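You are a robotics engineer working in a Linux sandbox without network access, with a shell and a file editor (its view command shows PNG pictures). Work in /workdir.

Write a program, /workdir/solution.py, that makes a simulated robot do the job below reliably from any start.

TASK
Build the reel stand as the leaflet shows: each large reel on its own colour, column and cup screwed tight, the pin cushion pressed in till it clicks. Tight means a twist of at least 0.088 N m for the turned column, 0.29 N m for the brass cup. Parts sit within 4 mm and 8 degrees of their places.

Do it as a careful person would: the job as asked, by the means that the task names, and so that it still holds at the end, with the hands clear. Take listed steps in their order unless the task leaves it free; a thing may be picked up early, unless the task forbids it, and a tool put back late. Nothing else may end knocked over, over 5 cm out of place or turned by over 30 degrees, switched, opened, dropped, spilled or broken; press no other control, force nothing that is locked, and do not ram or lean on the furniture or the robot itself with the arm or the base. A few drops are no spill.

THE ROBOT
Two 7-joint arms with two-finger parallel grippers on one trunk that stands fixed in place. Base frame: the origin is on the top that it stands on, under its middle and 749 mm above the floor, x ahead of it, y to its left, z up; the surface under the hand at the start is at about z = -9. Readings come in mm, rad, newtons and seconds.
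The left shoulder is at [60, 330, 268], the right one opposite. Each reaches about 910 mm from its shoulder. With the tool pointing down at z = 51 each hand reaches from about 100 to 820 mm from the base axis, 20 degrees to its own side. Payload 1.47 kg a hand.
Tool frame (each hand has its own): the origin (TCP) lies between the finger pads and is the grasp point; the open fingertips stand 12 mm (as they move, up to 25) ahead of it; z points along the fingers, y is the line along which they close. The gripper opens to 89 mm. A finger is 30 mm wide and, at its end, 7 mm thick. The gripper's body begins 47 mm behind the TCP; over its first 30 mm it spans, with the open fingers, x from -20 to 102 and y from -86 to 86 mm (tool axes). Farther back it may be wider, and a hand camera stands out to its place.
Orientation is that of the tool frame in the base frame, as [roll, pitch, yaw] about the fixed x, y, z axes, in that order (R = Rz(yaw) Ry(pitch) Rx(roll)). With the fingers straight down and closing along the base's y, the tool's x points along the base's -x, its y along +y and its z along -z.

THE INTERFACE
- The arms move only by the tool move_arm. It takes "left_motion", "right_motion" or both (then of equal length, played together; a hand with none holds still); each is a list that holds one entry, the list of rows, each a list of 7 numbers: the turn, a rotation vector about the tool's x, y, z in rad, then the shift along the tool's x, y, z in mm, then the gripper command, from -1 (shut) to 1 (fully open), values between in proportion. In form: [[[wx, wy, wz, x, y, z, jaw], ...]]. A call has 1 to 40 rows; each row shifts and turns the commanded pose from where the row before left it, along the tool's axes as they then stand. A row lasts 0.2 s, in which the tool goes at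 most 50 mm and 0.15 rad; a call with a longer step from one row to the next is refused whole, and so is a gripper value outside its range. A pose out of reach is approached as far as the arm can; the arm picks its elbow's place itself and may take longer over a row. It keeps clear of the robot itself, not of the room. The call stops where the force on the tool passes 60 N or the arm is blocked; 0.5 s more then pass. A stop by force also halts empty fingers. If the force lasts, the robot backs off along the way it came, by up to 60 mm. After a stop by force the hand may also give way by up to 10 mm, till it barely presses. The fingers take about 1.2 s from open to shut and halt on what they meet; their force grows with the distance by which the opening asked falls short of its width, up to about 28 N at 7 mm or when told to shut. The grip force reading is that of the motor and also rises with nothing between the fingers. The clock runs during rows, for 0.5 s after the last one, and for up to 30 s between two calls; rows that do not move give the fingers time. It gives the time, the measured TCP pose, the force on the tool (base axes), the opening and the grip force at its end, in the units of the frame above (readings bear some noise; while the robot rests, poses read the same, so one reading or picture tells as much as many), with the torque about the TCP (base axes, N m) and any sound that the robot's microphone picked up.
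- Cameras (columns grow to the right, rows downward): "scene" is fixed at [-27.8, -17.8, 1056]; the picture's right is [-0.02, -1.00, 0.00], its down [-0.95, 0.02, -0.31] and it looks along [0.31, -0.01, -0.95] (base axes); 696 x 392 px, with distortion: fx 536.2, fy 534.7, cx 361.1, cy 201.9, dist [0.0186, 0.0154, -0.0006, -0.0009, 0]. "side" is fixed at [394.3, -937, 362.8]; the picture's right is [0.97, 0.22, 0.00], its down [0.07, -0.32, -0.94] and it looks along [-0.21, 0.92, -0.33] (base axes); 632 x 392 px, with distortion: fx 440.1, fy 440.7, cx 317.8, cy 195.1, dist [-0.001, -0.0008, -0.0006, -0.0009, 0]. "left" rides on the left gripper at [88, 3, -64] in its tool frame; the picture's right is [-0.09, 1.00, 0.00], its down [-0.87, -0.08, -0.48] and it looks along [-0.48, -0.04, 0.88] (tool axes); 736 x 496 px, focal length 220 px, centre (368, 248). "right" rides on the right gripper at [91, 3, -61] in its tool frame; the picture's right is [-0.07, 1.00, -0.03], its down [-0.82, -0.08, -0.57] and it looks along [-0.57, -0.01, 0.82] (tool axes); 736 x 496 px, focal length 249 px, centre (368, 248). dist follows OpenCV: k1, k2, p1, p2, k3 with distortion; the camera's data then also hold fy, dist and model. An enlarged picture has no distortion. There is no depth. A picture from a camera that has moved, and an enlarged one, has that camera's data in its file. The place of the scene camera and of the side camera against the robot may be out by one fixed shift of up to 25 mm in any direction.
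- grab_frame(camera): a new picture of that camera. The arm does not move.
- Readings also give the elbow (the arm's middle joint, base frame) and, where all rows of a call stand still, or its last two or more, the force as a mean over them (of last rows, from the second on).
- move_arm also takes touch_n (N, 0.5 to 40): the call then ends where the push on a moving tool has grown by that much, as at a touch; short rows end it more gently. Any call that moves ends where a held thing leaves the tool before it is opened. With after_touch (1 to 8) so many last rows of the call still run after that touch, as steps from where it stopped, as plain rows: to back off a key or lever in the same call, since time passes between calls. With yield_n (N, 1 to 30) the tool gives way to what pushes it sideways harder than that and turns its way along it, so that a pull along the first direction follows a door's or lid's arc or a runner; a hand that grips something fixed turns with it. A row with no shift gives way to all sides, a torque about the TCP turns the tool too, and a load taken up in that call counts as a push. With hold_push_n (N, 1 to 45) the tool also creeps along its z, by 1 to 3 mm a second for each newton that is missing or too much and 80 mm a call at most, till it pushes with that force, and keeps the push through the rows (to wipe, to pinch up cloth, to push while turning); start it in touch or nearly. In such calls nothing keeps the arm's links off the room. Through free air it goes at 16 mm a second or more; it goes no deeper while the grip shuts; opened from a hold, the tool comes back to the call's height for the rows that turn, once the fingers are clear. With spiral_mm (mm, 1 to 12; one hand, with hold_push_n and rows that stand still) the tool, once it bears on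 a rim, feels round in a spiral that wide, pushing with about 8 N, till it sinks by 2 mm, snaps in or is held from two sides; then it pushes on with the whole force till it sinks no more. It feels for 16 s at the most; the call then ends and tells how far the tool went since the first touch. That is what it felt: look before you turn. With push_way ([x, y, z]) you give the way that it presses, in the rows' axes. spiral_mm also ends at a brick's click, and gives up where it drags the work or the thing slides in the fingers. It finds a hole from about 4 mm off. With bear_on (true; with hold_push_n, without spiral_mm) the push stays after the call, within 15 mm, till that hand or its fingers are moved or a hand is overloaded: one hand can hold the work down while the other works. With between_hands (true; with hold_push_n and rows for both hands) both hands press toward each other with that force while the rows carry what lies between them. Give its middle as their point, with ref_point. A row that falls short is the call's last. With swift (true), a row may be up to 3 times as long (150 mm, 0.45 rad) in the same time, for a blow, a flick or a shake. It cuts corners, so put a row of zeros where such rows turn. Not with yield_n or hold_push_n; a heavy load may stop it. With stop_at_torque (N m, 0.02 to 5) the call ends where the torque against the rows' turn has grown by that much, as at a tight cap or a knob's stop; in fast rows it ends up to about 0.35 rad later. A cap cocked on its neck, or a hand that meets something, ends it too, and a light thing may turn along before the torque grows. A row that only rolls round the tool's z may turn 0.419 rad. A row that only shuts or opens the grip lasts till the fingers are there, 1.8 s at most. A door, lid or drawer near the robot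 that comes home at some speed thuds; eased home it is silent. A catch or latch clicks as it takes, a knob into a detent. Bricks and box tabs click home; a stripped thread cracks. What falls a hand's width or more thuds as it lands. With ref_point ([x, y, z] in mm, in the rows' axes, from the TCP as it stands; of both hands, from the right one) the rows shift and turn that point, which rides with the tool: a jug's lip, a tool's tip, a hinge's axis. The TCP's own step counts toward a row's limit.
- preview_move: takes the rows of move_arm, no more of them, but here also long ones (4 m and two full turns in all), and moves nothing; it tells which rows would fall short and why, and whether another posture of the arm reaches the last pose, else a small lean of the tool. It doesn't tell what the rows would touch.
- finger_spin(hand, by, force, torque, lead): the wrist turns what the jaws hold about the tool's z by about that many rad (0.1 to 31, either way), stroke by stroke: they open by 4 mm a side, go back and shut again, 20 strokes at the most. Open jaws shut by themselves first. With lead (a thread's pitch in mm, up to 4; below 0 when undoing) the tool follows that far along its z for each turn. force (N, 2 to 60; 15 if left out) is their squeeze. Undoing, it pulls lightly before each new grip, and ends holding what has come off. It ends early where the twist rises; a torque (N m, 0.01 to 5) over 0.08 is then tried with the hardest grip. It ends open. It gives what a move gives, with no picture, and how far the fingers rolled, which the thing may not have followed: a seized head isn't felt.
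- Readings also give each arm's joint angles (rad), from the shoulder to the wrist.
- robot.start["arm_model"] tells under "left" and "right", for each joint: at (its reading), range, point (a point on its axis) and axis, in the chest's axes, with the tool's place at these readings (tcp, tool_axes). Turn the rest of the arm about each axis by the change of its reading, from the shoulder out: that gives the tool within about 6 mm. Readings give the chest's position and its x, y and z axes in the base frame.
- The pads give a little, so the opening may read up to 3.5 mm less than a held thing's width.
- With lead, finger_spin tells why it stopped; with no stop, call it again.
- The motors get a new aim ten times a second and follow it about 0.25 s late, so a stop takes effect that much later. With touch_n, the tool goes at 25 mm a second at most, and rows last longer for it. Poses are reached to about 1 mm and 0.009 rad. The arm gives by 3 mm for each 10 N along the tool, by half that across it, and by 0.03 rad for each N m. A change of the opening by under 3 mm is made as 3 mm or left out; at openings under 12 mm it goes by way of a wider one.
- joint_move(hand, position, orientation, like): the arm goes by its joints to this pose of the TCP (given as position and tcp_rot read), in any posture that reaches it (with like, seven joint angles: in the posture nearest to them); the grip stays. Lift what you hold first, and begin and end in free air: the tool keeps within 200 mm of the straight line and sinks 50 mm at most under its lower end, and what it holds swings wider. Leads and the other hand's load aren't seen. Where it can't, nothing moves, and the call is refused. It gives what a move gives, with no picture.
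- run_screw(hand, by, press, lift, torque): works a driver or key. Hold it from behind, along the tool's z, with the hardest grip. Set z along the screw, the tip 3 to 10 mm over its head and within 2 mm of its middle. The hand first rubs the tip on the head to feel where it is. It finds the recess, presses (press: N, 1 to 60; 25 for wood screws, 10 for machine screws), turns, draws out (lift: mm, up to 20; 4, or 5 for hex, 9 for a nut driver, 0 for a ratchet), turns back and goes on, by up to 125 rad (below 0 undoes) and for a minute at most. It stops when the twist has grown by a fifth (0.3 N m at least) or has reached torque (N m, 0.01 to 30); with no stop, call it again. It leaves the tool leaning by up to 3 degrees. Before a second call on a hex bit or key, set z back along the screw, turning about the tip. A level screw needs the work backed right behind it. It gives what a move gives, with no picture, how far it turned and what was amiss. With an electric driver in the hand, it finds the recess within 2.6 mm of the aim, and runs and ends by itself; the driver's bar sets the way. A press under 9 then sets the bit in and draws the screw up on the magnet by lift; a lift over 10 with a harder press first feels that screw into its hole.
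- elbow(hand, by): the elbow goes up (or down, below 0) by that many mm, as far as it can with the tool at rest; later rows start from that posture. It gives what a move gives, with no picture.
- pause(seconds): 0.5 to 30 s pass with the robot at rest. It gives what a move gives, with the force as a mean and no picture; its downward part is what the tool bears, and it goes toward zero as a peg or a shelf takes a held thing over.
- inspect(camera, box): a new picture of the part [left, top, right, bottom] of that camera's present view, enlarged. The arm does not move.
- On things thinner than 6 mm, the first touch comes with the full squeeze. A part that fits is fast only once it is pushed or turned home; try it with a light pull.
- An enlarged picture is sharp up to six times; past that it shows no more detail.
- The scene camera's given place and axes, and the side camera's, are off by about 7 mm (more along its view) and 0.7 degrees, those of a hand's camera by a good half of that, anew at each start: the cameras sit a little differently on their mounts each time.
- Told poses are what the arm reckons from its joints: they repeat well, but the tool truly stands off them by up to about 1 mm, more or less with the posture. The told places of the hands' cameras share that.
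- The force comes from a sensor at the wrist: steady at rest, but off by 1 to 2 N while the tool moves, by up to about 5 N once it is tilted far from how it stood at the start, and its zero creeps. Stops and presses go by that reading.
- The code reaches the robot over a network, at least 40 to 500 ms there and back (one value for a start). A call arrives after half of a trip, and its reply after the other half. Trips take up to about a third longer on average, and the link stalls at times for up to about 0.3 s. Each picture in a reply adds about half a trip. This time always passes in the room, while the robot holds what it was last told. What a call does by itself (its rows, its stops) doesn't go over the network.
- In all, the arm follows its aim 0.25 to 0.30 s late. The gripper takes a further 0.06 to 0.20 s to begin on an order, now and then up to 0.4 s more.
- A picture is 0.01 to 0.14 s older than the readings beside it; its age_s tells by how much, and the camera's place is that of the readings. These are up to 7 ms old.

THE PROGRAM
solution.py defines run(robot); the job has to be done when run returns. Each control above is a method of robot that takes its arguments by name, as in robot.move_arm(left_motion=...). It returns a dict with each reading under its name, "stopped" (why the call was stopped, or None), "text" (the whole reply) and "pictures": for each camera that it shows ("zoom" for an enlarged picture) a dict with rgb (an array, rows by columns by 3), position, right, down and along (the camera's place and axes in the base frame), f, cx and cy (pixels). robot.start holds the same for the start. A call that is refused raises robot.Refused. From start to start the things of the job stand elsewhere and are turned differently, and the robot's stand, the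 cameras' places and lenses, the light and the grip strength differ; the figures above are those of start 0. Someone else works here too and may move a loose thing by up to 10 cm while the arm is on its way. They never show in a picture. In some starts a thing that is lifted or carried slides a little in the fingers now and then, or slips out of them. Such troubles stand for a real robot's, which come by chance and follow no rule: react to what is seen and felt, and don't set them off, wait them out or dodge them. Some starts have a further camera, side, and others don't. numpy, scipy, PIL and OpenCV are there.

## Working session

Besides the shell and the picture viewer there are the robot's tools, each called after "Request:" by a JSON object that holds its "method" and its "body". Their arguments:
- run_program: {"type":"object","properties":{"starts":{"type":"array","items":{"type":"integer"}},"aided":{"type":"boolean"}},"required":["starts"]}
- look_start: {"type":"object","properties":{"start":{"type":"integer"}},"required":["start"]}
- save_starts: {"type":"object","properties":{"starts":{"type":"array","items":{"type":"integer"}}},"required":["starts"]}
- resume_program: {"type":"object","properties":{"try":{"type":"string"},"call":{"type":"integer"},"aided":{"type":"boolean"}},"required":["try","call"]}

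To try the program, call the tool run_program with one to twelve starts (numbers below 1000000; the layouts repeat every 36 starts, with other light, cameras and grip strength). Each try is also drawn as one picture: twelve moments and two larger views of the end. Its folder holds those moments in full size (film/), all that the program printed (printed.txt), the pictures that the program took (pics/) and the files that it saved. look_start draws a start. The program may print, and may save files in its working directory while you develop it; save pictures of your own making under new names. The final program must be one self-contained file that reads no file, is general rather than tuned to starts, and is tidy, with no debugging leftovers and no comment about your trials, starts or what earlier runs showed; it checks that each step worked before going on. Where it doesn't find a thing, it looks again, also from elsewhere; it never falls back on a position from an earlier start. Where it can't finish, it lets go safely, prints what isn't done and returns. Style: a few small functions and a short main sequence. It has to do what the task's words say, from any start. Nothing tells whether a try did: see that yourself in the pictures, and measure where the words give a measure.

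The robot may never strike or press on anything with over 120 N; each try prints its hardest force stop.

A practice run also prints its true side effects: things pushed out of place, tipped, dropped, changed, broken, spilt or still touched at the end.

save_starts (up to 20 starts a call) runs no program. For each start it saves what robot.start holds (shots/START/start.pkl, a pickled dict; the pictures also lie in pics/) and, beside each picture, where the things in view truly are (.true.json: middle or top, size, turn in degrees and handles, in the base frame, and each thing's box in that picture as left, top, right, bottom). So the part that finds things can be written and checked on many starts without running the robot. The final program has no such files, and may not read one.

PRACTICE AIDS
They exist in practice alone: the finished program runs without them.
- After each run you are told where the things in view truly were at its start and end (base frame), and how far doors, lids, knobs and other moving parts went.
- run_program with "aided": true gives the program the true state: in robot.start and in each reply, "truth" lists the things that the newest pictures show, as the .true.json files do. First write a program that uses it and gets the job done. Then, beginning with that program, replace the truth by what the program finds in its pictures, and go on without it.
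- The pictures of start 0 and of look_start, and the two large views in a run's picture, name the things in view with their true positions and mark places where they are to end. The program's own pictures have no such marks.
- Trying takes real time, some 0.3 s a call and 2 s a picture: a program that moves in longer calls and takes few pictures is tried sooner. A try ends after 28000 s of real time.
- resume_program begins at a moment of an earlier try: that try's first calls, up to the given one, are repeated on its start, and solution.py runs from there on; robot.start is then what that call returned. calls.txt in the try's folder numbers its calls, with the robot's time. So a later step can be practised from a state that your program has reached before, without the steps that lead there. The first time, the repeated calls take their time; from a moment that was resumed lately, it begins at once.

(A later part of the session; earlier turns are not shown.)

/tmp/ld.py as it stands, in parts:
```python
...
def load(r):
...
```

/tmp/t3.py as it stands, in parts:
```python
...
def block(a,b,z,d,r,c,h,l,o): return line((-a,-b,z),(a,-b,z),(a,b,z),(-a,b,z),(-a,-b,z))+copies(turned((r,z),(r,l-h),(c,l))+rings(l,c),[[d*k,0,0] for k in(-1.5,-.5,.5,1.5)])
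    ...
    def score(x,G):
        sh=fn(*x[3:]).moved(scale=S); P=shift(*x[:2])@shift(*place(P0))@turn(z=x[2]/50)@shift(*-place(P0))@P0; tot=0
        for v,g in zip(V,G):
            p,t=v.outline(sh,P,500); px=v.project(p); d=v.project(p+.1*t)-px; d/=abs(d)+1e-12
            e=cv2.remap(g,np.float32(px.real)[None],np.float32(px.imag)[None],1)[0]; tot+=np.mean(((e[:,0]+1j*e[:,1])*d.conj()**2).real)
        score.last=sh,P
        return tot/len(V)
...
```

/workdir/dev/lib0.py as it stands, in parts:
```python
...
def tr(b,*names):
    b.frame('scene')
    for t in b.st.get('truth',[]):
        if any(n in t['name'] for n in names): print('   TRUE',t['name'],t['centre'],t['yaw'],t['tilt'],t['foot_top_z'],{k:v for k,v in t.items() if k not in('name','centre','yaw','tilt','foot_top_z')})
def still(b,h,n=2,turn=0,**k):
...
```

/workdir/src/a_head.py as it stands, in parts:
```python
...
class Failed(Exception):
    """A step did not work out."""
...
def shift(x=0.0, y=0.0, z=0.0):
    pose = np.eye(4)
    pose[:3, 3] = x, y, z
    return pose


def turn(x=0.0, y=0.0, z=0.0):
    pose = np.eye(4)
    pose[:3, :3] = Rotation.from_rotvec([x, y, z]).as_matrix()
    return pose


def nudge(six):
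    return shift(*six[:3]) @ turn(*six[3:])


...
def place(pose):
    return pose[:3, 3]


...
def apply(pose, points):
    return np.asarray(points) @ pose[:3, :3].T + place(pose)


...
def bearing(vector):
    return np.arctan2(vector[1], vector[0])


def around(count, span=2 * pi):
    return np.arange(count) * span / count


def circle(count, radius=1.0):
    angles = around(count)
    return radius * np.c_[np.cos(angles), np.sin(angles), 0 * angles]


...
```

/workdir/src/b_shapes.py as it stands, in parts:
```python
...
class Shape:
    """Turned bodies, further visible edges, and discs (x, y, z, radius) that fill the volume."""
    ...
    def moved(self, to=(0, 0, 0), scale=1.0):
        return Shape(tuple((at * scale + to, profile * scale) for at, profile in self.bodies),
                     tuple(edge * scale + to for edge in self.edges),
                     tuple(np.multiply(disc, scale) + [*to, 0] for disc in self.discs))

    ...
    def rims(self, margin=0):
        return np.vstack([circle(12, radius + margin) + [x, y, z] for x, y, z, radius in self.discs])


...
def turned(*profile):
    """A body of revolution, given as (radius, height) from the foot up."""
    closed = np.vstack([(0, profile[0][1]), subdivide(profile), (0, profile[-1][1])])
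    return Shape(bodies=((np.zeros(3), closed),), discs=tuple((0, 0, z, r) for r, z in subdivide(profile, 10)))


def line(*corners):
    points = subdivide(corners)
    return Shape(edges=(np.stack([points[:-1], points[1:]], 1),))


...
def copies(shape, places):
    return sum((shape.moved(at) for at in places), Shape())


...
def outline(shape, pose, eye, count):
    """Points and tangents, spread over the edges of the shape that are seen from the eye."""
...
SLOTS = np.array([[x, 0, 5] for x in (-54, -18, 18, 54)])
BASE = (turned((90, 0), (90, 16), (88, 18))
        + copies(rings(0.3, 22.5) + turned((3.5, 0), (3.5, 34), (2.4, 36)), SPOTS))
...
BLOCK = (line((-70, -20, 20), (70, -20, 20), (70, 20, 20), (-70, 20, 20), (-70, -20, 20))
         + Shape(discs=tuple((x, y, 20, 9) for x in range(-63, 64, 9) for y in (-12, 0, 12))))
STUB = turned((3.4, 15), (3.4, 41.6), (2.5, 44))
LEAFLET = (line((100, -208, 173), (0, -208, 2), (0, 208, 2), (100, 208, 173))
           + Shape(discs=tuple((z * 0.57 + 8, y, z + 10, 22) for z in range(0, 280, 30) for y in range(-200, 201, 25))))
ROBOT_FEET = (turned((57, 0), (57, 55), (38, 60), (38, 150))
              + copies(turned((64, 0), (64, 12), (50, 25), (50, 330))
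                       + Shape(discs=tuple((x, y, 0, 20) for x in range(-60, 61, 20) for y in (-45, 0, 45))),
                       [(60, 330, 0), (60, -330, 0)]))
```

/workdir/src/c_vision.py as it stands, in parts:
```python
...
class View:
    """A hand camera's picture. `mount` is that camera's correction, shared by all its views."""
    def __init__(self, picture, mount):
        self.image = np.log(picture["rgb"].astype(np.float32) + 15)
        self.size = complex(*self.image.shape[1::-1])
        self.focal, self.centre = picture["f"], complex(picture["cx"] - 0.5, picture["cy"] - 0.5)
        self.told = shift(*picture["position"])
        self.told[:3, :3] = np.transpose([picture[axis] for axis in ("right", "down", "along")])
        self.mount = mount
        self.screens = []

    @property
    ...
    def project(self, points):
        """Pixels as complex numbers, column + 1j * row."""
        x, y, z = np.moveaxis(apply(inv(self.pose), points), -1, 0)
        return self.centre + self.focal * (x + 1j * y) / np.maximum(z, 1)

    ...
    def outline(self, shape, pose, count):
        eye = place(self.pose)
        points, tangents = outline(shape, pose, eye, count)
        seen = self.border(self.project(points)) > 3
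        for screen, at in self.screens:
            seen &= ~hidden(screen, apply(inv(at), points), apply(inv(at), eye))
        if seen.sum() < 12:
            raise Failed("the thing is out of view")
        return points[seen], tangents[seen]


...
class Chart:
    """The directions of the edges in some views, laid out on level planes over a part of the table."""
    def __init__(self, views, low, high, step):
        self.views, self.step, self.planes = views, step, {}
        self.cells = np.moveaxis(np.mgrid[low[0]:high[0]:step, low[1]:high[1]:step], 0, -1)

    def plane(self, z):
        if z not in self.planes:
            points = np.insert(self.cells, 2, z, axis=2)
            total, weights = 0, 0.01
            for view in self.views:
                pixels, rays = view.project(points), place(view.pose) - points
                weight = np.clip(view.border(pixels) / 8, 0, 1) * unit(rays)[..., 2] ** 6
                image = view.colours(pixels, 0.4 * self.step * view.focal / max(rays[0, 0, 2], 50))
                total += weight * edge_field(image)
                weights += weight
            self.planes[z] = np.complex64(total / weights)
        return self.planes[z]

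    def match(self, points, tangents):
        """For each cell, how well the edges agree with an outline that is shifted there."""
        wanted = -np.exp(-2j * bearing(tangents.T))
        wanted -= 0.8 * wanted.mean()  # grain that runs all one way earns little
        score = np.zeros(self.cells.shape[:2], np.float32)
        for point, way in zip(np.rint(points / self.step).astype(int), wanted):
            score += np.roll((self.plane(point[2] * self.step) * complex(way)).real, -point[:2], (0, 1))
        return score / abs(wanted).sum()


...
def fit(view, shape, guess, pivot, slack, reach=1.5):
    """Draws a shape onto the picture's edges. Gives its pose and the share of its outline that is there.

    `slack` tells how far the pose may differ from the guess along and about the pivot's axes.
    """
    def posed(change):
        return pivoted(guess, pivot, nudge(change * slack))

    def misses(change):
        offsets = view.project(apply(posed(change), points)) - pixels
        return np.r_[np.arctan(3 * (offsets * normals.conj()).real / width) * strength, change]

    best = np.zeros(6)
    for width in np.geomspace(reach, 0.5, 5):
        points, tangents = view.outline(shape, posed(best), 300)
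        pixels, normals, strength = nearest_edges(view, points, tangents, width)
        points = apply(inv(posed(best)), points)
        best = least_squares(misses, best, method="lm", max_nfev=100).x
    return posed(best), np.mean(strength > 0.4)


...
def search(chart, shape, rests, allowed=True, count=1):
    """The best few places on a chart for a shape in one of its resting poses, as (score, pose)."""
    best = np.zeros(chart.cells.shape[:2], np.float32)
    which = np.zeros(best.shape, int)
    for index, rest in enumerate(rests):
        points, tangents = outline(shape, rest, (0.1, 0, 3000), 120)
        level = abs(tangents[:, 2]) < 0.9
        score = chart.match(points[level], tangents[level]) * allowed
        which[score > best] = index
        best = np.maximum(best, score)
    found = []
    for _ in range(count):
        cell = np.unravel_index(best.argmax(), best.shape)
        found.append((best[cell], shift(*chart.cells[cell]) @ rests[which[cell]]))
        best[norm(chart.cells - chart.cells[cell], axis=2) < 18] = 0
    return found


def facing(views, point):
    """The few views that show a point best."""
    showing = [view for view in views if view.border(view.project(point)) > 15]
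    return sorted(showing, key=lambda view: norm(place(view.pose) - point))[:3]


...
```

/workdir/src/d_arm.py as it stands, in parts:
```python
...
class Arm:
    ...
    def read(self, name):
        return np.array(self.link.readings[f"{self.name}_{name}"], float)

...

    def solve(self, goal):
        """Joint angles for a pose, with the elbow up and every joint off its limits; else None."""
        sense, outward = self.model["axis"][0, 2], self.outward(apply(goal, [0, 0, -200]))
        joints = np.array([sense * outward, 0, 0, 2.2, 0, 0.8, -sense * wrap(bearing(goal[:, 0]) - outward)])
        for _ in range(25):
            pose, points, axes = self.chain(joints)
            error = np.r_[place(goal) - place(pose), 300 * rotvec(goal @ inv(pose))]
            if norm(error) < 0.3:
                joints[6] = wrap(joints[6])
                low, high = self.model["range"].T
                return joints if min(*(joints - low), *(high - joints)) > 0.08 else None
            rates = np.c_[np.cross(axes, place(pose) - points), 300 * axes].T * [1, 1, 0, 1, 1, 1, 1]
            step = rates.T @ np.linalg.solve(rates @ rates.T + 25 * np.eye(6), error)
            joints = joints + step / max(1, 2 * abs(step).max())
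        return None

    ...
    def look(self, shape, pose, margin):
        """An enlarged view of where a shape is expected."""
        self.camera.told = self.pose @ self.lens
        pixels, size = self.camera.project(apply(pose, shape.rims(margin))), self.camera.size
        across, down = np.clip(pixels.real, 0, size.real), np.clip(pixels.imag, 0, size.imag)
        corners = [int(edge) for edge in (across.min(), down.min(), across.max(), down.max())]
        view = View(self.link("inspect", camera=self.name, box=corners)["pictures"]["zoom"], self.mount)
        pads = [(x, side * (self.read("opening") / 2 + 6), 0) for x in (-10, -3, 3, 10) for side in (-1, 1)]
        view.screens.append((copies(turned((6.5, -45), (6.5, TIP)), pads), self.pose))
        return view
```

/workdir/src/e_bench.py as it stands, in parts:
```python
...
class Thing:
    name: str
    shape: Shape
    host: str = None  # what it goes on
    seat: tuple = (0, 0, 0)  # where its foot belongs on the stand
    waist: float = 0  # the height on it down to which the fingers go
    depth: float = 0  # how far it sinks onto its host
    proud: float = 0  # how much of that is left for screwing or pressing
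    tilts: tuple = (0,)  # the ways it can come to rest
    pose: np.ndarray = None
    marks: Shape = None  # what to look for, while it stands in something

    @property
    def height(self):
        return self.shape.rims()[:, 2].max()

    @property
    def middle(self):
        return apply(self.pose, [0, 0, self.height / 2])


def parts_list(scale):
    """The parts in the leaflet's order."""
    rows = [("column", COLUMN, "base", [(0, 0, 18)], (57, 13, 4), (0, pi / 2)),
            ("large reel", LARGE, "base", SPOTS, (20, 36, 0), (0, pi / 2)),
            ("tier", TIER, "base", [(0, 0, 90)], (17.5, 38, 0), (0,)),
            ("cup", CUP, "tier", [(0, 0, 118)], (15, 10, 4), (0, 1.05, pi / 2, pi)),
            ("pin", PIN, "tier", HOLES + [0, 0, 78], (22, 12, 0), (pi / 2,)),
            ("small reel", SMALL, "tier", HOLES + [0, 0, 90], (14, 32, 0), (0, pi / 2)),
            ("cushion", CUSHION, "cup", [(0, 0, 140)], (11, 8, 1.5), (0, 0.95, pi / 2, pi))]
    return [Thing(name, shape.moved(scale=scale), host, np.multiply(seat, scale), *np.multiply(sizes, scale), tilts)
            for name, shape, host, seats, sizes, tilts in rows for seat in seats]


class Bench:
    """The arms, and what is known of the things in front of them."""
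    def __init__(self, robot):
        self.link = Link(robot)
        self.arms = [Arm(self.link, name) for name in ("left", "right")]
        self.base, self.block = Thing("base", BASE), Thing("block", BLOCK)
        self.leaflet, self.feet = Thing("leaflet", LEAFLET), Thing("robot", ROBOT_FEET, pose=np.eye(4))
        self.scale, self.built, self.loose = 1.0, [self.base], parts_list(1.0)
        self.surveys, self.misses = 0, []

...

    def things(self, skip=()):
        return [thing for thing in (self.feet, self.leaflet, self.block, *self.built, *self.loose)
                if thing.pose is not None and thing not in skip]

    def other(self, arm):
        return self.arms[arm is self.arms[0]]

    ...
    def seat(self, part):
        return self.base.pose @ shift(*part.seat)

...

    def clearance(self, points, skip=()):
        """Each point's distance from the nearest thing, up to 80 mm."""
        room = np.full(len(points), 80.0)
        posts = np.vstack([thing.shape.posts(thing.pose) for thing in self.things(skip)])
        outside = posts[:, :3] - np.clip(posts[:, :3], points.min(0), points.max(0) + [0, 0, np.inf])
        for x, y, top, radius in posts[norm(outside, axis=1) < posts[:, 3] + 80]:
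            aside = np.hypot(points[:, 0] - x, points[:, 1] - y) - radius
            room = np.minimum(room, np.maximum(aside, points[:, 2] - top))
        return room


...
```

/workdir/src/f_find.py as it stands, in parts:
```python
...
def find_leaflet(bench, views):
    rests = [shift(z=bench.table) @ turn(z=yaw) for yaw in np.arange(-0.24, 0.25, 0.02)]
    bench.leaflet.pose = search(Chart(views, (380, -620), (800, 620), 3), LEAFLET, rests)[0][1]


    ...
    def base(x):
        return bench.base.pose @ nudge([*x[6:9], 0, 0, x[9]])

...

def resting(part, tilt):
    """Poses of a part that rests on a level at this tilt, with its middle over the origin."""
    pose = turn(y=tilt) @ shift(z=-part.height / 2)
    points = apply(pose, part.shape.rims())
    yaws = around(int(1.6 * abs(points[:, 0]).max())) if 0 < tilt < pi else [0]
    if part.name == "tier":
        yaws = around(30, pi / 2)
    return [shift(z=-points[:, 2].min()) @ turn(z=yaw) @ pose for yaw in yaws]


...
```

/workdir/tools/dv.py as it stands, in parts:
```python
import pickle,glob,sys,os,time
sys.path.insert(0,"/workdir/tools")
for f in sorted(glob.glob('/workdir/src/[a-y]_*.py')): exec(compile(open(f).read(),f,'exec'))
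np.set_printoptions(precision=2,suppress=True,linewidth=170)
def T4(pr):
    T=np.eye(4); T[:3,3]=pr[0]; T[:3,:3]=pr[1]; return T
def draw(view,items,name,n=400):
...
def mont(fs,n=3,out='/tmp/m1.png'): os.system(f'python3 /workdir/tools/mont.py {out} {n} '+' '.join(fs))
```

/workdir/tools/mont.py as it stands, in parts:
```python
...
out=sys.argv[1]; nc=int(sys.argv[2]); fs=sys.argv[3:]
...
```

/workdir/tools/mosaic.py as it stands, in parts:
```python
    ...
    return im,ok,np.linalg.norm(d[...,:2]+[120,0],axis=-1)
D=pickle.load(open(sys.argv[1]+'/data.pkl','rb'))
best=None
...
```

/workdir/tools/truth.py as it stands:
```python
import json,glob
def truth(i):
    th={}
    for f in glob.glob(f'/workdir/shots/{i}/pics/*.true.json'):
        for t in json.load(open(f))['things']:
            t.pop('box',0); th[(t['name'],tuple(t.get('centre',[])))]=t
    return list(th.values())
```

Request:
{"method": "run_program", "body": {"starts": [120], "aided": true}}

```text
start 120: the program ran to its end; ended at 115 s after 90 calls; force stops 0; side effects: none; picture: runs/015_start120/film.png
truly, at the start (base frame, mm): reel stand base middle [278.0, 111.0, 29.0], turned -96.0 degrees; large red reel middle [254.0, -95.0, 23.0], turned -172.0 degrees; large yellow reel middle [173.0, -81.0, 23.0], turned 73.0 degrees; large green reel middle [94.0, 77.0, 23.0], turned -169.0 degrees; large blue reel middle [177.0, 418.0, 23.0], turned 172.0 degrees; large pink reel middle [422.0, 131.0, 23.0], turned -23.0 degrees; upper tier middle [410.0, -321.0, 15.0], turned 63.0 degrees; brass pin middle [378.0, -40.0, 29.0], turned 69.0 degrees; small white reel middle [393.0, 350.0, 16.0], turned -165.0 degrees; brass pin middle [389.0, -77.0, 29.0], turned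 -159.0 degrees; small white reel middle [388.0, 292.0, 16.0], turned 167.0 degrees; brass pin middle [401.0, -114.0, 29.0], turned -102.0 degrees; small white reel middle [172.0, -163.0, 16.0], turned -78.0 degrees; brass pin middle [412.0, -151.0, 29.0], turned 158.0 degrees; small white reel middle [321.0, 431.0, 16.0], turned -141.0 degrees; turned column middle [292.0, 327.0, 16.0], turned -161.0 degrees
truly, at the end (base frame, mm): reel stand base middle [278.0, 111.0, 29.0], turned -96.0 degrees; large red reel middle [254.0, -95.0, 23.0], turned -172.0 degrees; large yellow reel middle [173.0, -81.0, 23.0], turned 73.0 degrees; large green reel middle [94.0, 77.0, 23.0], turned -169.0 degrees; large blue reel middle [177.0, 418.0, 23.0], turned 172.0 degrees; large pink reel middle [422.0, 131.0, 23.0], turned -23.0 degrees; upper tier middle [410.0, -321.0, 15.0], turned 63.0 degrees; brass pin middle [378.0, -40.0, 29.0], turned 69.0 degrees; small white reel middle [393.0, 350.0, 16.0], turned -165.0 degrees; brass pin middle [389.0, -77.0, 29.0], turned -159.0 degrees; small white reel middle [388.0, 292.0, 16.0], turned 167.0 degrees; brass pin middle [401.0, -114.0, 29.0], turned -102.0 degrees; small white reel middle [172.0, -163.0, 16.0], turned -78.0 degrees; brass pin middle [412.0, -151.0, 29.0], turned 158.0 degrees; small white reel middle [321.0, 431.0, 16.0], turned -141.0 degrees; turned column middle [292.0, 327.0, 16.0], turned -161.0 degrees
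['1.060 [282. 112.  -5.]', '1.069 [278.7 110.8  -0.3]', '1.081 [278.5 111.3  -0. ]'] 174 true 1.0777777777777777 [278.0, 111.0, 29.0] 0.0 -186.0 cpu 0 4 2
```

```bash
cd /workdir && python3 - <<'E'
p='src/f_find.py'; s=open(p).read()
s=s[:s.index("def resting")]+'''def resting(thing, tilt):
    """Poses of a thing that rests on a level at this tilt, with its middle over the origin."""
    pose = turn(y=tilt) @ shift(z=-thing.height / 2)
    points = apply(pose, thing.shape.rims())
    span = 2 * pi if 0 < tilt < pi else {"tier": pi / 2, "block": pi}.get(thing.name, 0)
    yaws = around(int(span * points[:, 0].max() / 3.5) + 1, span)
    return [shift(z=-points[:, 2].min()) @ turn(z=yaw) @ pose for yaw in yaws]


def guesses(bench, chart, thing, thorough):
    """Where the chart suggests that things of this kind lie; if thorough, in any way and also on the stand."""
    cells = np.insert(chart.cells, 2, bench.table, axis=2)
    levels = [(bench.table, bench.clearance(cells.reshape(-1, 3)).reshape(cells.shape[:2]) > 2)]
    for deck in bench.built if thorough else []:
        _, _, top, radius = max(deck.shape.discs, key=lambda disc: disc[3] + 0.9 * disc[2] * (disc[3] > 40))
        if radius > 40:
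            levels.append((deck.pose[2, 3] + top, norm(chart.cells - place(deck.pose)[:2], axis=2) < radius))
    return [pose for tilt, (level, allowed) in product(thing.tilts[:None if thorough else 1], levels)
            for _, pose in search(chart, thing.marks or thing.shape,
                                  [shift(z=level) @ rest for rest in resting(thing, tilt)], allowed, 10)]


def rate(bench, views, thing, guess):
    """How well the pictures show a thing at a guessed pose, and the pose as fitted."""
    middle, fits = apply(guess, [0, 0, thing.height / 2]), []
    for view in facing(views, middle):
        view.screens = bench.screens(middle, thing)
        fits.append(fit(view, thing.marks or thing.shape, guess, shift(*middle), (2, 2, 0, 0, 0, 0.05)))
    if not fits:
        return 0, guess
    doubt = 0.2 * sum(norm(middle - miss) < 12 for miss in bench.misses)
    return np.mean([quality for _, quality in fits]) - doubt, max(fits, key=lambda one: one[1])[0]


def find_parts(bench, views, sought=None):
    """Gives every loose thing a pose; the more striking kinds claim their places first."""
    chart = Chart(views, (-60, -680), (680, 680), 1.5)
    things = [bench.block, *bench.loose]
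    expected = [(thing.name, thing.pose) for thing in things if thing.pose is not None]
    expected += [(sought.name, bench.seat(sought))] if sought else []
    for thing in things:
        thing.pose = None
    for name in ("tier", "block", "cup", "large reel", "small reel", "cushion", "column", "pin"):
        group = [thing for thing in things if thing.name == name]
        if not group:
            continue
        likely = [pose for kind, pose in expected if kind == name]
        if name == "pin":
            likely += [bench.block.pose @ shift(*slot * bench.scale) for slot in SLOTS]
        rated = [rate(bench, views, group[0], pose)
                 for pose in likely + guesses(bench, chart, group[0], sought in group)]
        order = np.argsort([-quality - 0.1 * (index < len(likely)) for index, (quality, _) in enumerate(rated)])
        REPORT(name, group, rated, order)
        for index in order:
            thing = group[0]
            thing.pose = rated[index][1]
            if all(norm(thing.middle - other.middle) > 15 for other in bench.things([thing]) if other.name == name):
                group.pop(0)
                if not group:
                    break
'''
open(p,'w').write(s)
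p='src/e_bench.py'; s=open(p).read()
s=s.replace("(57, 13, 4), (0, pi / 2))","(57, 13, 4), (pi / 2, 0))").replace("# what to look for, while it stands in something","# what to look for, where that is not its shape")
s=s.replace('''    def clearance(''','''    def screens(self, point, but):
        return [(thing.shape, thing.pose) for thing in self.things([but]) if norm(thing.middle - point) < 120]

    def clearance(''')
s=s.replace('''        self.base, self.block = Thing("base", BASE), Thing("block", BLOCK)''','''        self.base, self.block = Thing("base", BASE), Thing("block", BLOCK)''')
s=s.replace('''    def things(''','''    def resize(self):
        """Gives the things the size that the base was found to have."""
        self.base.shape, self.block.shape, self.block.marks = (
            shape.moved(scale=self.scale) for shape in (BASE, BLOCK, FULL_BLOCK))
        self.loose = parts_list(self.scale)

    def things(''')
open(p,'w').write(s)
p='src/b_shapes.py'; s=open(p).read()
a=s.index("BLOCK ="); b=s.index("LEAFLET =")
s=s[:a]+'''BLOCK = (copies(turned((20, 0), (20, 20)), [(x, 0, 0) for x in range(-50, 51, 10)])
         + Shape(discs=tuple((x, y, 20, 8) for x in (-64, 64) for y in (-14, 14))))
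FULL_BLOCK = (line((-70, -20, 20), (70, -20, 20), (70, 20, 20), (-70, 20, 20), (-70, -20, 20))
              + copies(turned((3.4, 15), (3.4, 41.6), (2.5, 44)), SLOTS))
'''+s[b:]
open(p,'w').write(s)
p='src/c_vision.py'; s=open(p).read()
s=s.replace('''        self.screens = []
''','''        self.hand, self.screens = [], []  # shapes with their poses, which may hide what is looked for
''').replace("in self.screens:","in self.hand + self.screens:").replace('''        if seen.sum() < 12:
            raise Failed("the thing is out of view")
''','')
s=s.replace('''300)
        pixels, normals''','''300)
        if len(points) < 20:
            return guess, 0.0
        pixels, normals''').replace('''160)
    shrink''','''160)
    if len(points) < 10:
        return guess
    shrink''')
open(p,'w').write(s)
p='src/d_arm.py'; s=open(p).read()
s=s.replace("view.screens.append","view.hand.append")
open(p,'w').write(s)
E
cat > tools/off.py <<'E'
# offline bench from saved survey data
exec(open('/workdir/tools/dv.py').read())
from truth import truth
KEY={'tier':'tier','block':'block','cup':'cup','large reel':'large','small reel':'small','cushion':'cushion','column':'column','pin':'brass pin'}
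def mkview(d):
    v=View.__new__(View); v.__dict__.update(d); v.image=np.float32(v.image); v.screens=[]; v.hand=[(Shape(*s),p) for s,p in d.get('hand',[])]; return v
def mkbench(D):
    b=Bench.__new__(Bench); b.base,b.block=Thing('base',BASE,pose=D['base']),Thing('block',BLOCK); b.leaflet=Thing('leaflet',LEAFLET,pose=D.get('leaflet')); b.feet=Thing('robot',ROBOT_FEET,pose=np.eye(4))
    b.scale=D['scale']; b.built=[b.base]; b.misses=[]; b.resize(); return b
E
cat > /tmp/conv.py <<'E'
exec(open('/workdir/tools/off.py').read())
src=open('/tmp/t1.py').read(); exec(src[src.index('def solve'):src.index("if __name__")])
os.makedirs('/workdir/data',exist_ok=True)
for r in sorted(glob.glob('/workdir/runs/013*')):
    D=pickle.load(open(r+'/data.pkl','rb')); T=list(D['truth'].values())
    t=[t for t in T if 'base' in t['name']][0]; s=t['size'][0]/180
    B=shift(*t['centre'][:2],t['foot_top_z'][0])@turn(z=np.radians(t['yaw']-90))
    M={h:np.eye(4) for h in('left','right')}
    SV=[View(p,M[p['hand']]) for p in D['survey']]
    for h in M:
        V=[View(p,np.eye(4)) for p in D['cal'] if p['hand']==h]; P=[]
        for v in V:
            c=inv(v.pose)@fit(v,BASE.moved(scale=s),B,B,np.array([9,9,9,.03,.03,.1]),8)[0]; c[:3,3]/=s; P.append(v.pose@c)
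        x,B1,e=solve(V,P,B); M[h][:]=nudge(x[:6])
    pickle.dump(dict(views=[dict(v.__dict__,image=np.float16(v.image)) for v in SV],base=B1,scale=1+x[10],truth=T),open(f'/workdir/data/sv{r[-3:]}.pkl','wb'))
E
python3 /tmp/conv.py; cp runs/015_start120/data.pkl data/sv120.pkl
cat > tools/tfind.py <<'E'
exec(open('/workdir/tools/off.py').read())
def REPORT(name,group,rated,order):
    o=[];seen=[]
    for i in order:
        q,p=rated[i][:2]; m=apply(p,[0,0,group[0].height/2])
        if any(norm(m-x)<15 for x in seen): continue
        seen.append(m)
        nt=min(T,key=lambda t:norm(m[:2]-t['centre'][:2])); d=norm(m[:2]-nt['centre'][:2])
        ok=KEY[name] in nt['name'] and d<5 or name=='block' and 'pin' in nt['name'] and d<22
        o.append('%.2f'%q+('' if ok else ':'+nt['name'][:7] if d<25 else '(%d,%d)'%tuple(m[:2])))
        if len(o)>len(group): break
    out.append(name[:5]+' '+' '.join(o[:-1])+' > '+o[-1])
for f in sys.argv[1:]:
    D=pickle.load(open(f,'rb')); T=D['truth']; V=[mkview(d) for d in D['views']]; b=mkbench(D); out=[]; t0=time.time()
    if b.leaflet.pose is None: find_leaflet(b,V)
    find_parts(b,V); print(f[-9:-4],'%.0fs'%(time.time()-t0),' | '.join(out),flush=True)
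E
python3 -m cProfile -s tottime tools/tfind.py data/sv120.pkl | head -24 | cut -c1-500
```

```text
sv120 38s tier 0.70 > 0.22:large r | block 0.91 > 0.70 | cup 0.89(484,-162) > 0.35(445,14) | large 0.72 0.69 0.69 0.54 0.50:large b > 0.31(444,12) | small 0.63 0.61 0.54 0.41 > 0.35(337,342) | cushi 0.97(444,11) > 0.26(409,-521) | colum 0.65 > 0.32(538,-311) | pin 0.95 0.95 0.94 0.94 > 0.53(575,-520)
         14516357 function calls (14490320 primitive calls) in 38.541 seconds

   Ordered by: internal time

   ncalls  tottime  percall  cumtime  percall filename:lineno(function)
        8   12.084    1.510   12.250    1.531 e_bench.py:82(clearance)
      254    3.279    0.013   13.670    0.054 c_vision.py:71(match)
    28173    3.274    0.000    3.354    0.000 numeric.py:1219(roll)
    60668    2.317    0.000    2.317    0.000 {method 'reduce' of 'numpy.ufunc' objects}
     1568    2.234    0.001    2.234    0.001 {GaussianBlur}
   144026    1.192    0.000    1.245    0.000 a_head.py:56(apply)
    70959    1.112    0.000    3.186    0.000 c_vision.py:20(project)
     1296    0.984    0.001    0.984    0.001 {remap}
   121584    0.958    0.000    1.341    0.000 _index_tricks_impl.py:344(__getitem__)
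    25635    0.879    0.000    7.057    0.000 c_vision.py:58(plane)
      136    0.627    0.005    2.585    0.019 c_vision.py:42(edge_field)
     1064    0.592    0.001    0.800    0.001 b_shapes.py:66(hidden)
   143100    0.524    0.000    1.192    0.000 _linalg.py:557(inv)
    68411    0.416    0.000    5.234    0.000 c_vision.py:106(misses)
      136    0.394    0.003    0.402    0.003 _function_base_impl.py:994(gradient)
    69949    0.382    0.000    0.490    0.000 a_head.py:29(turn)
     1388    0.358    0.000    0.358    0.000 c_vision.py:25(border)
        8    0.290    0.036   14.471    1.809 c_vision.py:142(search)
```

```bash
cd /workdir && python3 - <<'E'
p='src/c_vision.py'; s=open(p).read()
s=s.replace('''            self.planes[z] = np.complex64(total / weights)
''','''            field = np.pad((total / weights).ravel(), self.spare)
            self.planes[z] = np.float32([field.real, field.imag])
''').replace('''high[1]:step], 0, -1)
''','''high[1]:step], 0, -1)
        self.shape = self.cells.shape[:2]
        self.spare = self.shape[1] * int(150 / step)

    def covered(self, posts):
        mask = np.zeros(self.shape, np.uint8)
        for x, y, _, radius in np.rint((posts - [*self.cells[0, 0], 0, 0]) / self.step).astype(int).tolist():
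            cv2.circle(mask, (y, x), radius, 1, -1)
        return mask > 0
''').replace('''        wanted = -np.exp(-2j * bearing(tangents.T))''','''        wanted = -np.exp(2j * bearing(tangents.T))''').replace('''        score = np.zeros(self.cells.shape[:2], np.float32)
        for point, way in zip(np.rint(points / self.step).astype(int), wanted):
            score += np.roll((self.plane(point[2] * self.step) * complex(way)).real, -point[:2], (0, 1))
        return score / abs(wanted).sum()''','''        score = np.zeros(self.shape, np.float32).ravel()
        for (x, y, z), way in zip(np.rint(points / self.step).astype(int), wanted / abs(wanted).sum()):
            first = self.spare + x * self.shape[1] + y
            score += np.float32([way.real, way.imag]) @ self.plane(z * self.step)[:, first:first + score.size]
        return score.reshape(self.shape)''').replace("np.zeros(chart.cells.shape[:2], np.float32)","np.zeros(chart.shape, np.float32)")
open(p,'w').write(s)
p='src/f_find.py'; s=open(p).read()
s=s.replace('''    cells = np.insert(chart.cells, 2, bench.table, axis=2)
    levels = [(bench.table, bench.clearance(cells.reshape(-1, 3)).reshape(cells.shape[:2]) > 2)]
''','''    levels = [(bench.table, ~chart.covered(bench.posts()))]
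''')
open(p,'w').write(s)
p='src/e_bench.py'; s=open(p).read()
s=s.replace('''        room = np.full(len(points), 80.0)
        posts = np.vstack([thing.shape.posts(thing.pose) for thing in self.things(skip)])
''','''        room, posts = np.full(len(points), 80.0), self.posts(skip)
''').replace('''    def clearance(''','''    def posts(self, skip=()):
        return np.vstack([thing.shape.posts(thing.pose) for thing in self.things(skip)])

    def clearance(''')
open(p,'w').write(s)
E
export OMP_NUM_THREADS=1 OPENBLAS_NUM_THREADS=1; (python3 tools/tfind.py data/sv{108,109,110,111,112,113}.pkl > /tmp/o1 & python3 tools/tfind.py data/sv{114,115,116,117,118,119,120}.pkl > /tmp/o2; wait); cat /tmp/o1 /tmp/o2
```

```text
sv108 25s tier 0.58 > 0.16:large b | block 0.95 > 0.65 | cup 0.88(404,-459) > 0.36:large b | large 0.88 0.76 0.75 0.74 0.49 > 0.20(656,-618) | small 0.58 0.55 0.47 0.42 > 0.36(-53,-384) | cushi 0.27:large r > 0.26(115,232) | colum 0.58 > 0.27(625,504) | pin 0.94 0.94 0.93 0.79 > 0.59(628,550)
sv109 24s tier 0.53 > 0.18:large r | block 0.97 > 0.32(540,-539) | cup 0.86(370,285) > 0.32:large p | large 0.76 0.64 0.64 0.48 0.47 > 0.23(287,269) | small 0.50 0.42 0.41 0.41 > 0.20(430,617) | cushi 0.79(278,269) > 0.24(625,-590) | colum 0.64 > 0.35(627,-509) | pin 0.93 0.91 0.91 0.88 > 0.47(618,-550)
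sv110 22s tier 0.85 > 0.23(452,-48) | block 0.93 > 0.67 | cup 0.90(452,-49) > 0.33(180,273) | large 0.73 0.59 0.54 0.44 0.40 > 0.30:small w | small 0.58 0.50 0.50 0.48 > 0.33:large g | cushi 0.67(174,277) > 0.36(393,-495) | colum 0.67 > 0.36(467,-483) | pin 0.88 0.86 0.80 0.66 > 0.51(559,-445)
sv111 22s tier 0.58 > 0.17(182,-344) | block 0.96 > 0.32(597,576) | cup 0.92(462,179) > 0.32(473,-378) | large 0.56 0.56 0.54 0.54 0.46 > 0.29(468,-380) | small 0.52 0.48 0.45 0.42 > 0.34(412,-137) | cushi 0.91(472,-378) > 0.27(482,-632) | colum 0.62 > 0.28(519,-620) | pin 0.93 0.90 0.87 0.79 > 0.50(397,561)
sv112 22s tier 0.61 > 0.19:large g | block 0.98 > 0.77 | cup 0.95(242,283) > 0.41(361,318) | large 0.83 0.52 0.47 0.34 0.34(362,316) > 0.29 | small 0.51 0.50 0.33 0.33(418,-50) > 0.32 | cushi 0.30:large r > 0.29(169,552) | colum 0.59 > 0.33(466,292) | pin 0.95 0.92 0.90 0.88 > 0.62(617,-495)
sv113 22s tier 0.61 > 0.18:large g | block 0.94 > 0.35(599,-605) | cup 0.69(461,319) > 0.33:large y | large 0.76 0.74 0.72 0.59 0.42 > 0.38:small w | small 0.63 0.50 0.45 0.42 > 0.25(436,595) | cushi 0.94(414,-41) > 0.28(372,-597) | colum 0.65 > 0.32(584,-596) | pin 0.92 0.90 0.88 0.81 > 0.50(567,-587)
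sv114 26s tier 0.40 > 0.17:large g | block 0.93 > 0.71 | cup 0.84(393,189) > 0.35:large b | large 0.67 0.65 0.61 0.55 0.32 > 0.21:small w | small 0.54 0.54 0.32 0.30 > 0.29(472,564) | cushi 0.92(457,94) > 0.34(384,-627) | colum 0.57 > 0.26(350,-614) | pin 0.91 0.89 0.81 0.80 > 0.64(398,-608)
sv115 24s tier 0.47 > 0.21:small w | block 0.87 > 0.64 | cup 0.84(495,-254) > 0.36:large b | large 0.82 0.65 0.65 0.59 0.44 > 0.35(504,-105) | small 0.55 0.48 0.45 0.40 > 0.25(432,500) | cushi 0.95(507,-101) > 0.24(464,494) | colum 0.57 > 0.29(596,461) | pin 0.89 0.84 0.83 0.79 > 0.63(590,501)
sv116 22s tier 0.73 > 0.18(186,-215) | block 0.73 > 0.72 | cup 0.81(459,223) > 0.36(270,-373) | large 0.76 0.66 0.64 0.54 0.51 > 0.31(269,-374) | small 0.53 0.45 0.45 0.39(287,113) > 0.30 | cushi 0.94(266,-375) > 0.29(509,-587) | colum 0.55 > 0.25(473,-579) | pin 0.95 0.92 0.90 0.85 > 0.57(679,639)
sv117 22s tier 0.91 > 0.24(325,-179) | block 0.92 > 0.63 | cup 0.83(306,-340) > 0.40(394,96) | large 0.77 0.73 0.51 0.42 0.35 > 0.29(531,-116) | small 0.56 0.55 0.51 0.47 > 0.33(273,232) | cushi 1.00(393,97) > 0.38(409,-600) | colum 0.30:turned  > 0.30(576,-505) | pin 0.92 0.91 0.90 0.84 > 0.54(577,-600)
sv118 22s tier 0.73 > 0.20:large g | block 0.94 > 0.68 | cup 0.91(484,288) > 0.43:large g | large 0.84 0.76 0.71 0.65 0.49 > 0.27:small w | small 0.58 0.56 0.55 0.45 > 0.30(165,105) | cushi 0.92(117,-1) > 0.32(379,-575) | colum 0.69 > 0.30(389,-603) | pin 0.93 0.93 0.92 0.92 > 0.47(379,-562)
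sv119 22s tier 0.76 > 0.19(279,-208) | block 0.98 > 0.64 | cup 0.95(449,316) > 0.47(473,63) | large 0.84 0.82 0.81 0.77 0.50 > 0.34(468,67) | small 0.59 0.57 0.51 0.49 > 0.34(441,-623) | cushi 0.98(474,67) > 0.40(429,-624) | colum 0.53 > 0.42(401,24) | pin 0.91 0.90 0.88 0.85 > 0.53(139,372)
sv120 19s tier 0.70 > 0.22:large r | block 0.91 > 0.70 | cup 0.89(484,-162) > 0.35(445,14) | large 0.72 0.69 0.69 0.54 0.50:large b > 0.31(444,12) | small 0.63 0.61 0.54 0.41 > 0.35(337,342) | cushi 0.97(444,11) > 0.26(409,-521) | colum 0.65 > 0.32(538,-311) | pin 0.95 0.95 0.94 0.94 > 0.53(575,-520)
```

```bash
cd /workdir && cat > /tmp/u1.py <<'E'
exec(open('/workdir/tools/off.py').read())
def REPORT(name,group,rated,order):
    seen=[]
    for i in order:
        q,p=rated[i][:2]; m=apply(p,[0,0,group[0].height/2])
        if any(norm(m-x)<15 for x in seen): continue
        seen.append(m)
        if 'reel' in name and len(group)-2<len(seen)<len(group)+2:
          for w in facing(V,m)[:2]:
            w.screens=[]
            u=w.project(m); raw=cv2.getRectSubPix(np.float32(np.exp(w.image)-15),(64,64),(u.real,u.imag))[:,:,::-1]; im=np.ascontiguousarray(cv2.resize(raw,None,fx=4,fy=4,interpolation=cv2.INTER_CUBIC).clip(0,255).astype('u1'))
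            P,qq=fit(w,group[0].shape,p,shift(*m),(2,2,0,0,0,.05))
            for x in w.project(w.outline(group[0].shape,P,70)[0]): x=(x-u+32+32j)*4; cv2.circle(im,(int(x.real),int(x.imag)),1,(0,255,0),-1)
            f=f'/tmp/{len(fs)}_{name[:3]}_{qq:.2f}.png'; cv2.imwrite(f,im); fs.append(f)
fs=[]
for f in sys.argv[1:]:
    D=pickle.load(open(f,'rb')); T=D['truth']; V=[mkview(d) for d in D['views']]; b=mkbench(D)
    if b.leaflet.pose is None: find_leaflet(b,V)
    find_parts(b,V)
mont(fs,6)
E
python3 /tmp/u1.py data/sv112.pkl data/sv120.pkl
```

```text
(no output)
```

View /tmp/m1.png

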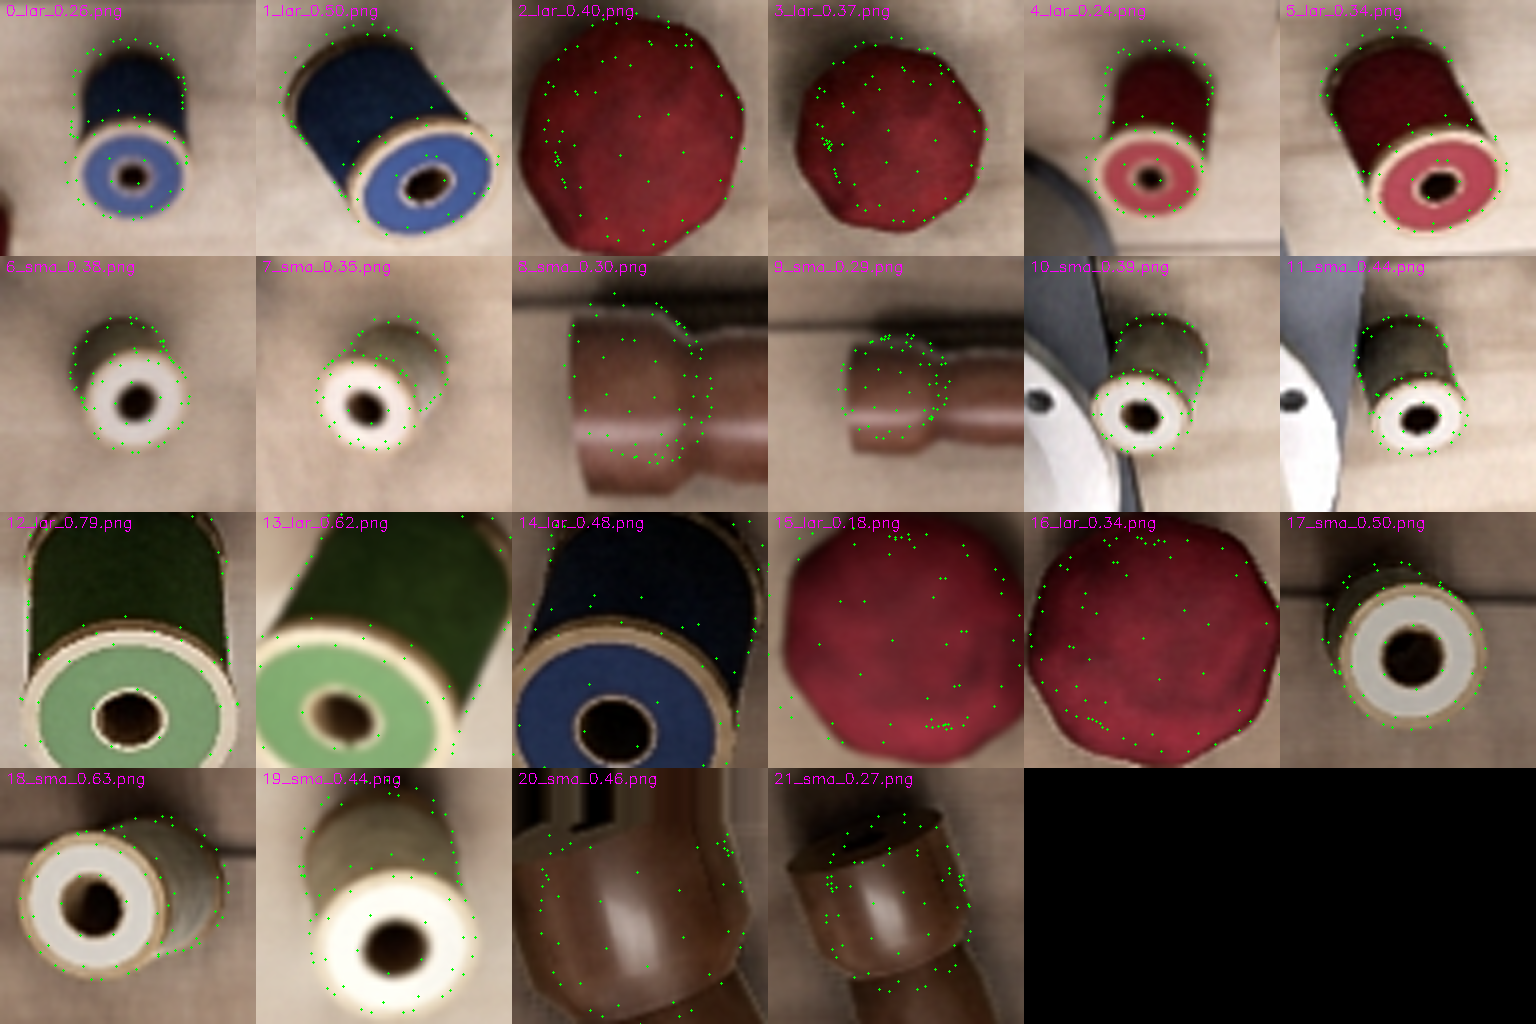

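```bash
cd /workdir && python3 - <<'E'
import sys,pickle
sys.path.insert(0,'tools')
from truth import truth
for i in range(0,14):
    T=truth(i); o={}
    for t in T: o.setdefault(t['name'].split()[0],t['size'])
    print(i,' '.join(f'{k}{[int(x) for x in v[1:]]}' for k,v in sorted(o.items())), round(pickle.load(open(f'data/sv{108+i}.pkl','rb'))['scale']*180,1) if i<12 else '')
E
cat > /tmp/u2.py <<'E'
exec(open('/workdir/tools/off.py').read())
D=pickle.load(open('/workdir/runs/014_start111/data.pkl','rb')); print(D.keys(),len(D['part']),[k for k in D['part'][0] if k!='rgb'])
fs=[]
for i,p in enumerate(D['part'][:24]):
    cv2.imwrite(f'/tmp/p{i}.png',cv2.resize(p['rgb'][:,120:616,::-1],None,fx=.53,fy=.53,interpolation=cv2.INTER_AREA)); fs.append(f'/tmp/p{i}.png')
mont(fs,6)
E
python3 /tmp/u2.py; cat dev/e10.py | tail -15
```

```text
0 brass[7, 47] large[35, 47] reel[192, 58] small[25, 32] turned[32, 117] upper[130, 30] 191.1
1 brass[7, 44] large[32, 44] reel[179, 54] small[24, 30] turned[30, 110] upper[122, 28] 177.8
2 brass[7, 43] large[31, 43] reel[174, 52] small[23, 29] turned[29, 106] upper[118, 27] 174.3
3 brass[7, 44] large[32, 44] reel[181, 54] small[24, 30] turned[30, 110] upper[123, 28] 181.4
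4 brass[7, 45] large[33, 45] reel[183, 55] small[24, 30] turned[30, 112] upper[124, 28] 183.1
5 brass[7, 44] large[32, 44] reel[179, 54] small[24, 30] turned[30, 109] upper[121, 28] 177.7
6 brass[7, 45] large[33, 45] reel[184, 55] small[24, 31] turned[31, 113] upper[125, 29] 184.6
7 brass[7, 43] large[32, 43] reel[178, 53] small[24, 30] turned[30, 109] upper[121, 28] 180.1
8 brass[7, 43] large[32, 43] reel[177, 53] small[23, 29] turned[29, 108] upper[120, 27] 178.0
9 brass[6, 42] large[31, 42] reel[171, 51] small[23, 29] turned[29, 105] upper[116, 27] 171.5
10 brass[7, 42] large[31, 42] reel[173, 52] small[23, 29] turned[29, 106] upper[117, 27] 173.6
11 brass[6, 42] large[31, 42] reel[171, 51] small[23, 29] turned[29, 105] upper[116, 27] 171.5
12 brass[7, 47] large[35, 47] reel[194, 58] small[26, 32] turned[32, 118] upper[131, 30] 
13 brass[7, 43] large[31, 43] reel[174, 52] small[23, 29] turned[29, 107] upper[118, 27] 
dict_keys(['survey', 'cal', 'part']) 32 ['position', 'right', 'down', 'along', 'f', 'cx', 'cy', 'age_s', 'hand', 'pose', 'name']
        for d,z,tl in ((0,280,0),(0,170,.4),(0,170,-.3),(-2.1,140,0),(0,140,0),(2.1,140,0)):
            R=down(az+np.pi+d,tl)
            if z==280: jm(b,h,[*base[:2],0]-R[:,2]*z,R)
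            else: b.go(h,[*base[:2],0]-R[:,2]*z,R)
            keep(b.zoom(h,[*base[:2],15],100),h,'cal')
        for n,p,rad in P[h]:
            p=np.array(p,float); az=np.arctan2(*(p[:2]-SH[h])[::-1])
            for d,off,z,tl in ((0,-70 if n!='tier' else 0,150,.2),(-1.6,0,125,0),(1.6,0,125,0),(1.6,130,120,-.5)):
                R=down(az+np.pi+d,tl); q=p+down(az+np.pi+d)[:,0]*off; q[2]=z
                b.go(h,[*b.pose(h)[0][:2],200])
                try: jm(b,h,[*q[:2],200],R)
                except robot.Refused as e: print(e); continue
                b.go(h,q,R); keep(b.zoom(h,p,rad),h,'part',n)
        b.go(h,[*b.pose(h)[0][:2],200]); jm(b,h,park[h],down(np.pi))
    pickle.dump(out,open('data.pkl','wb'))
```

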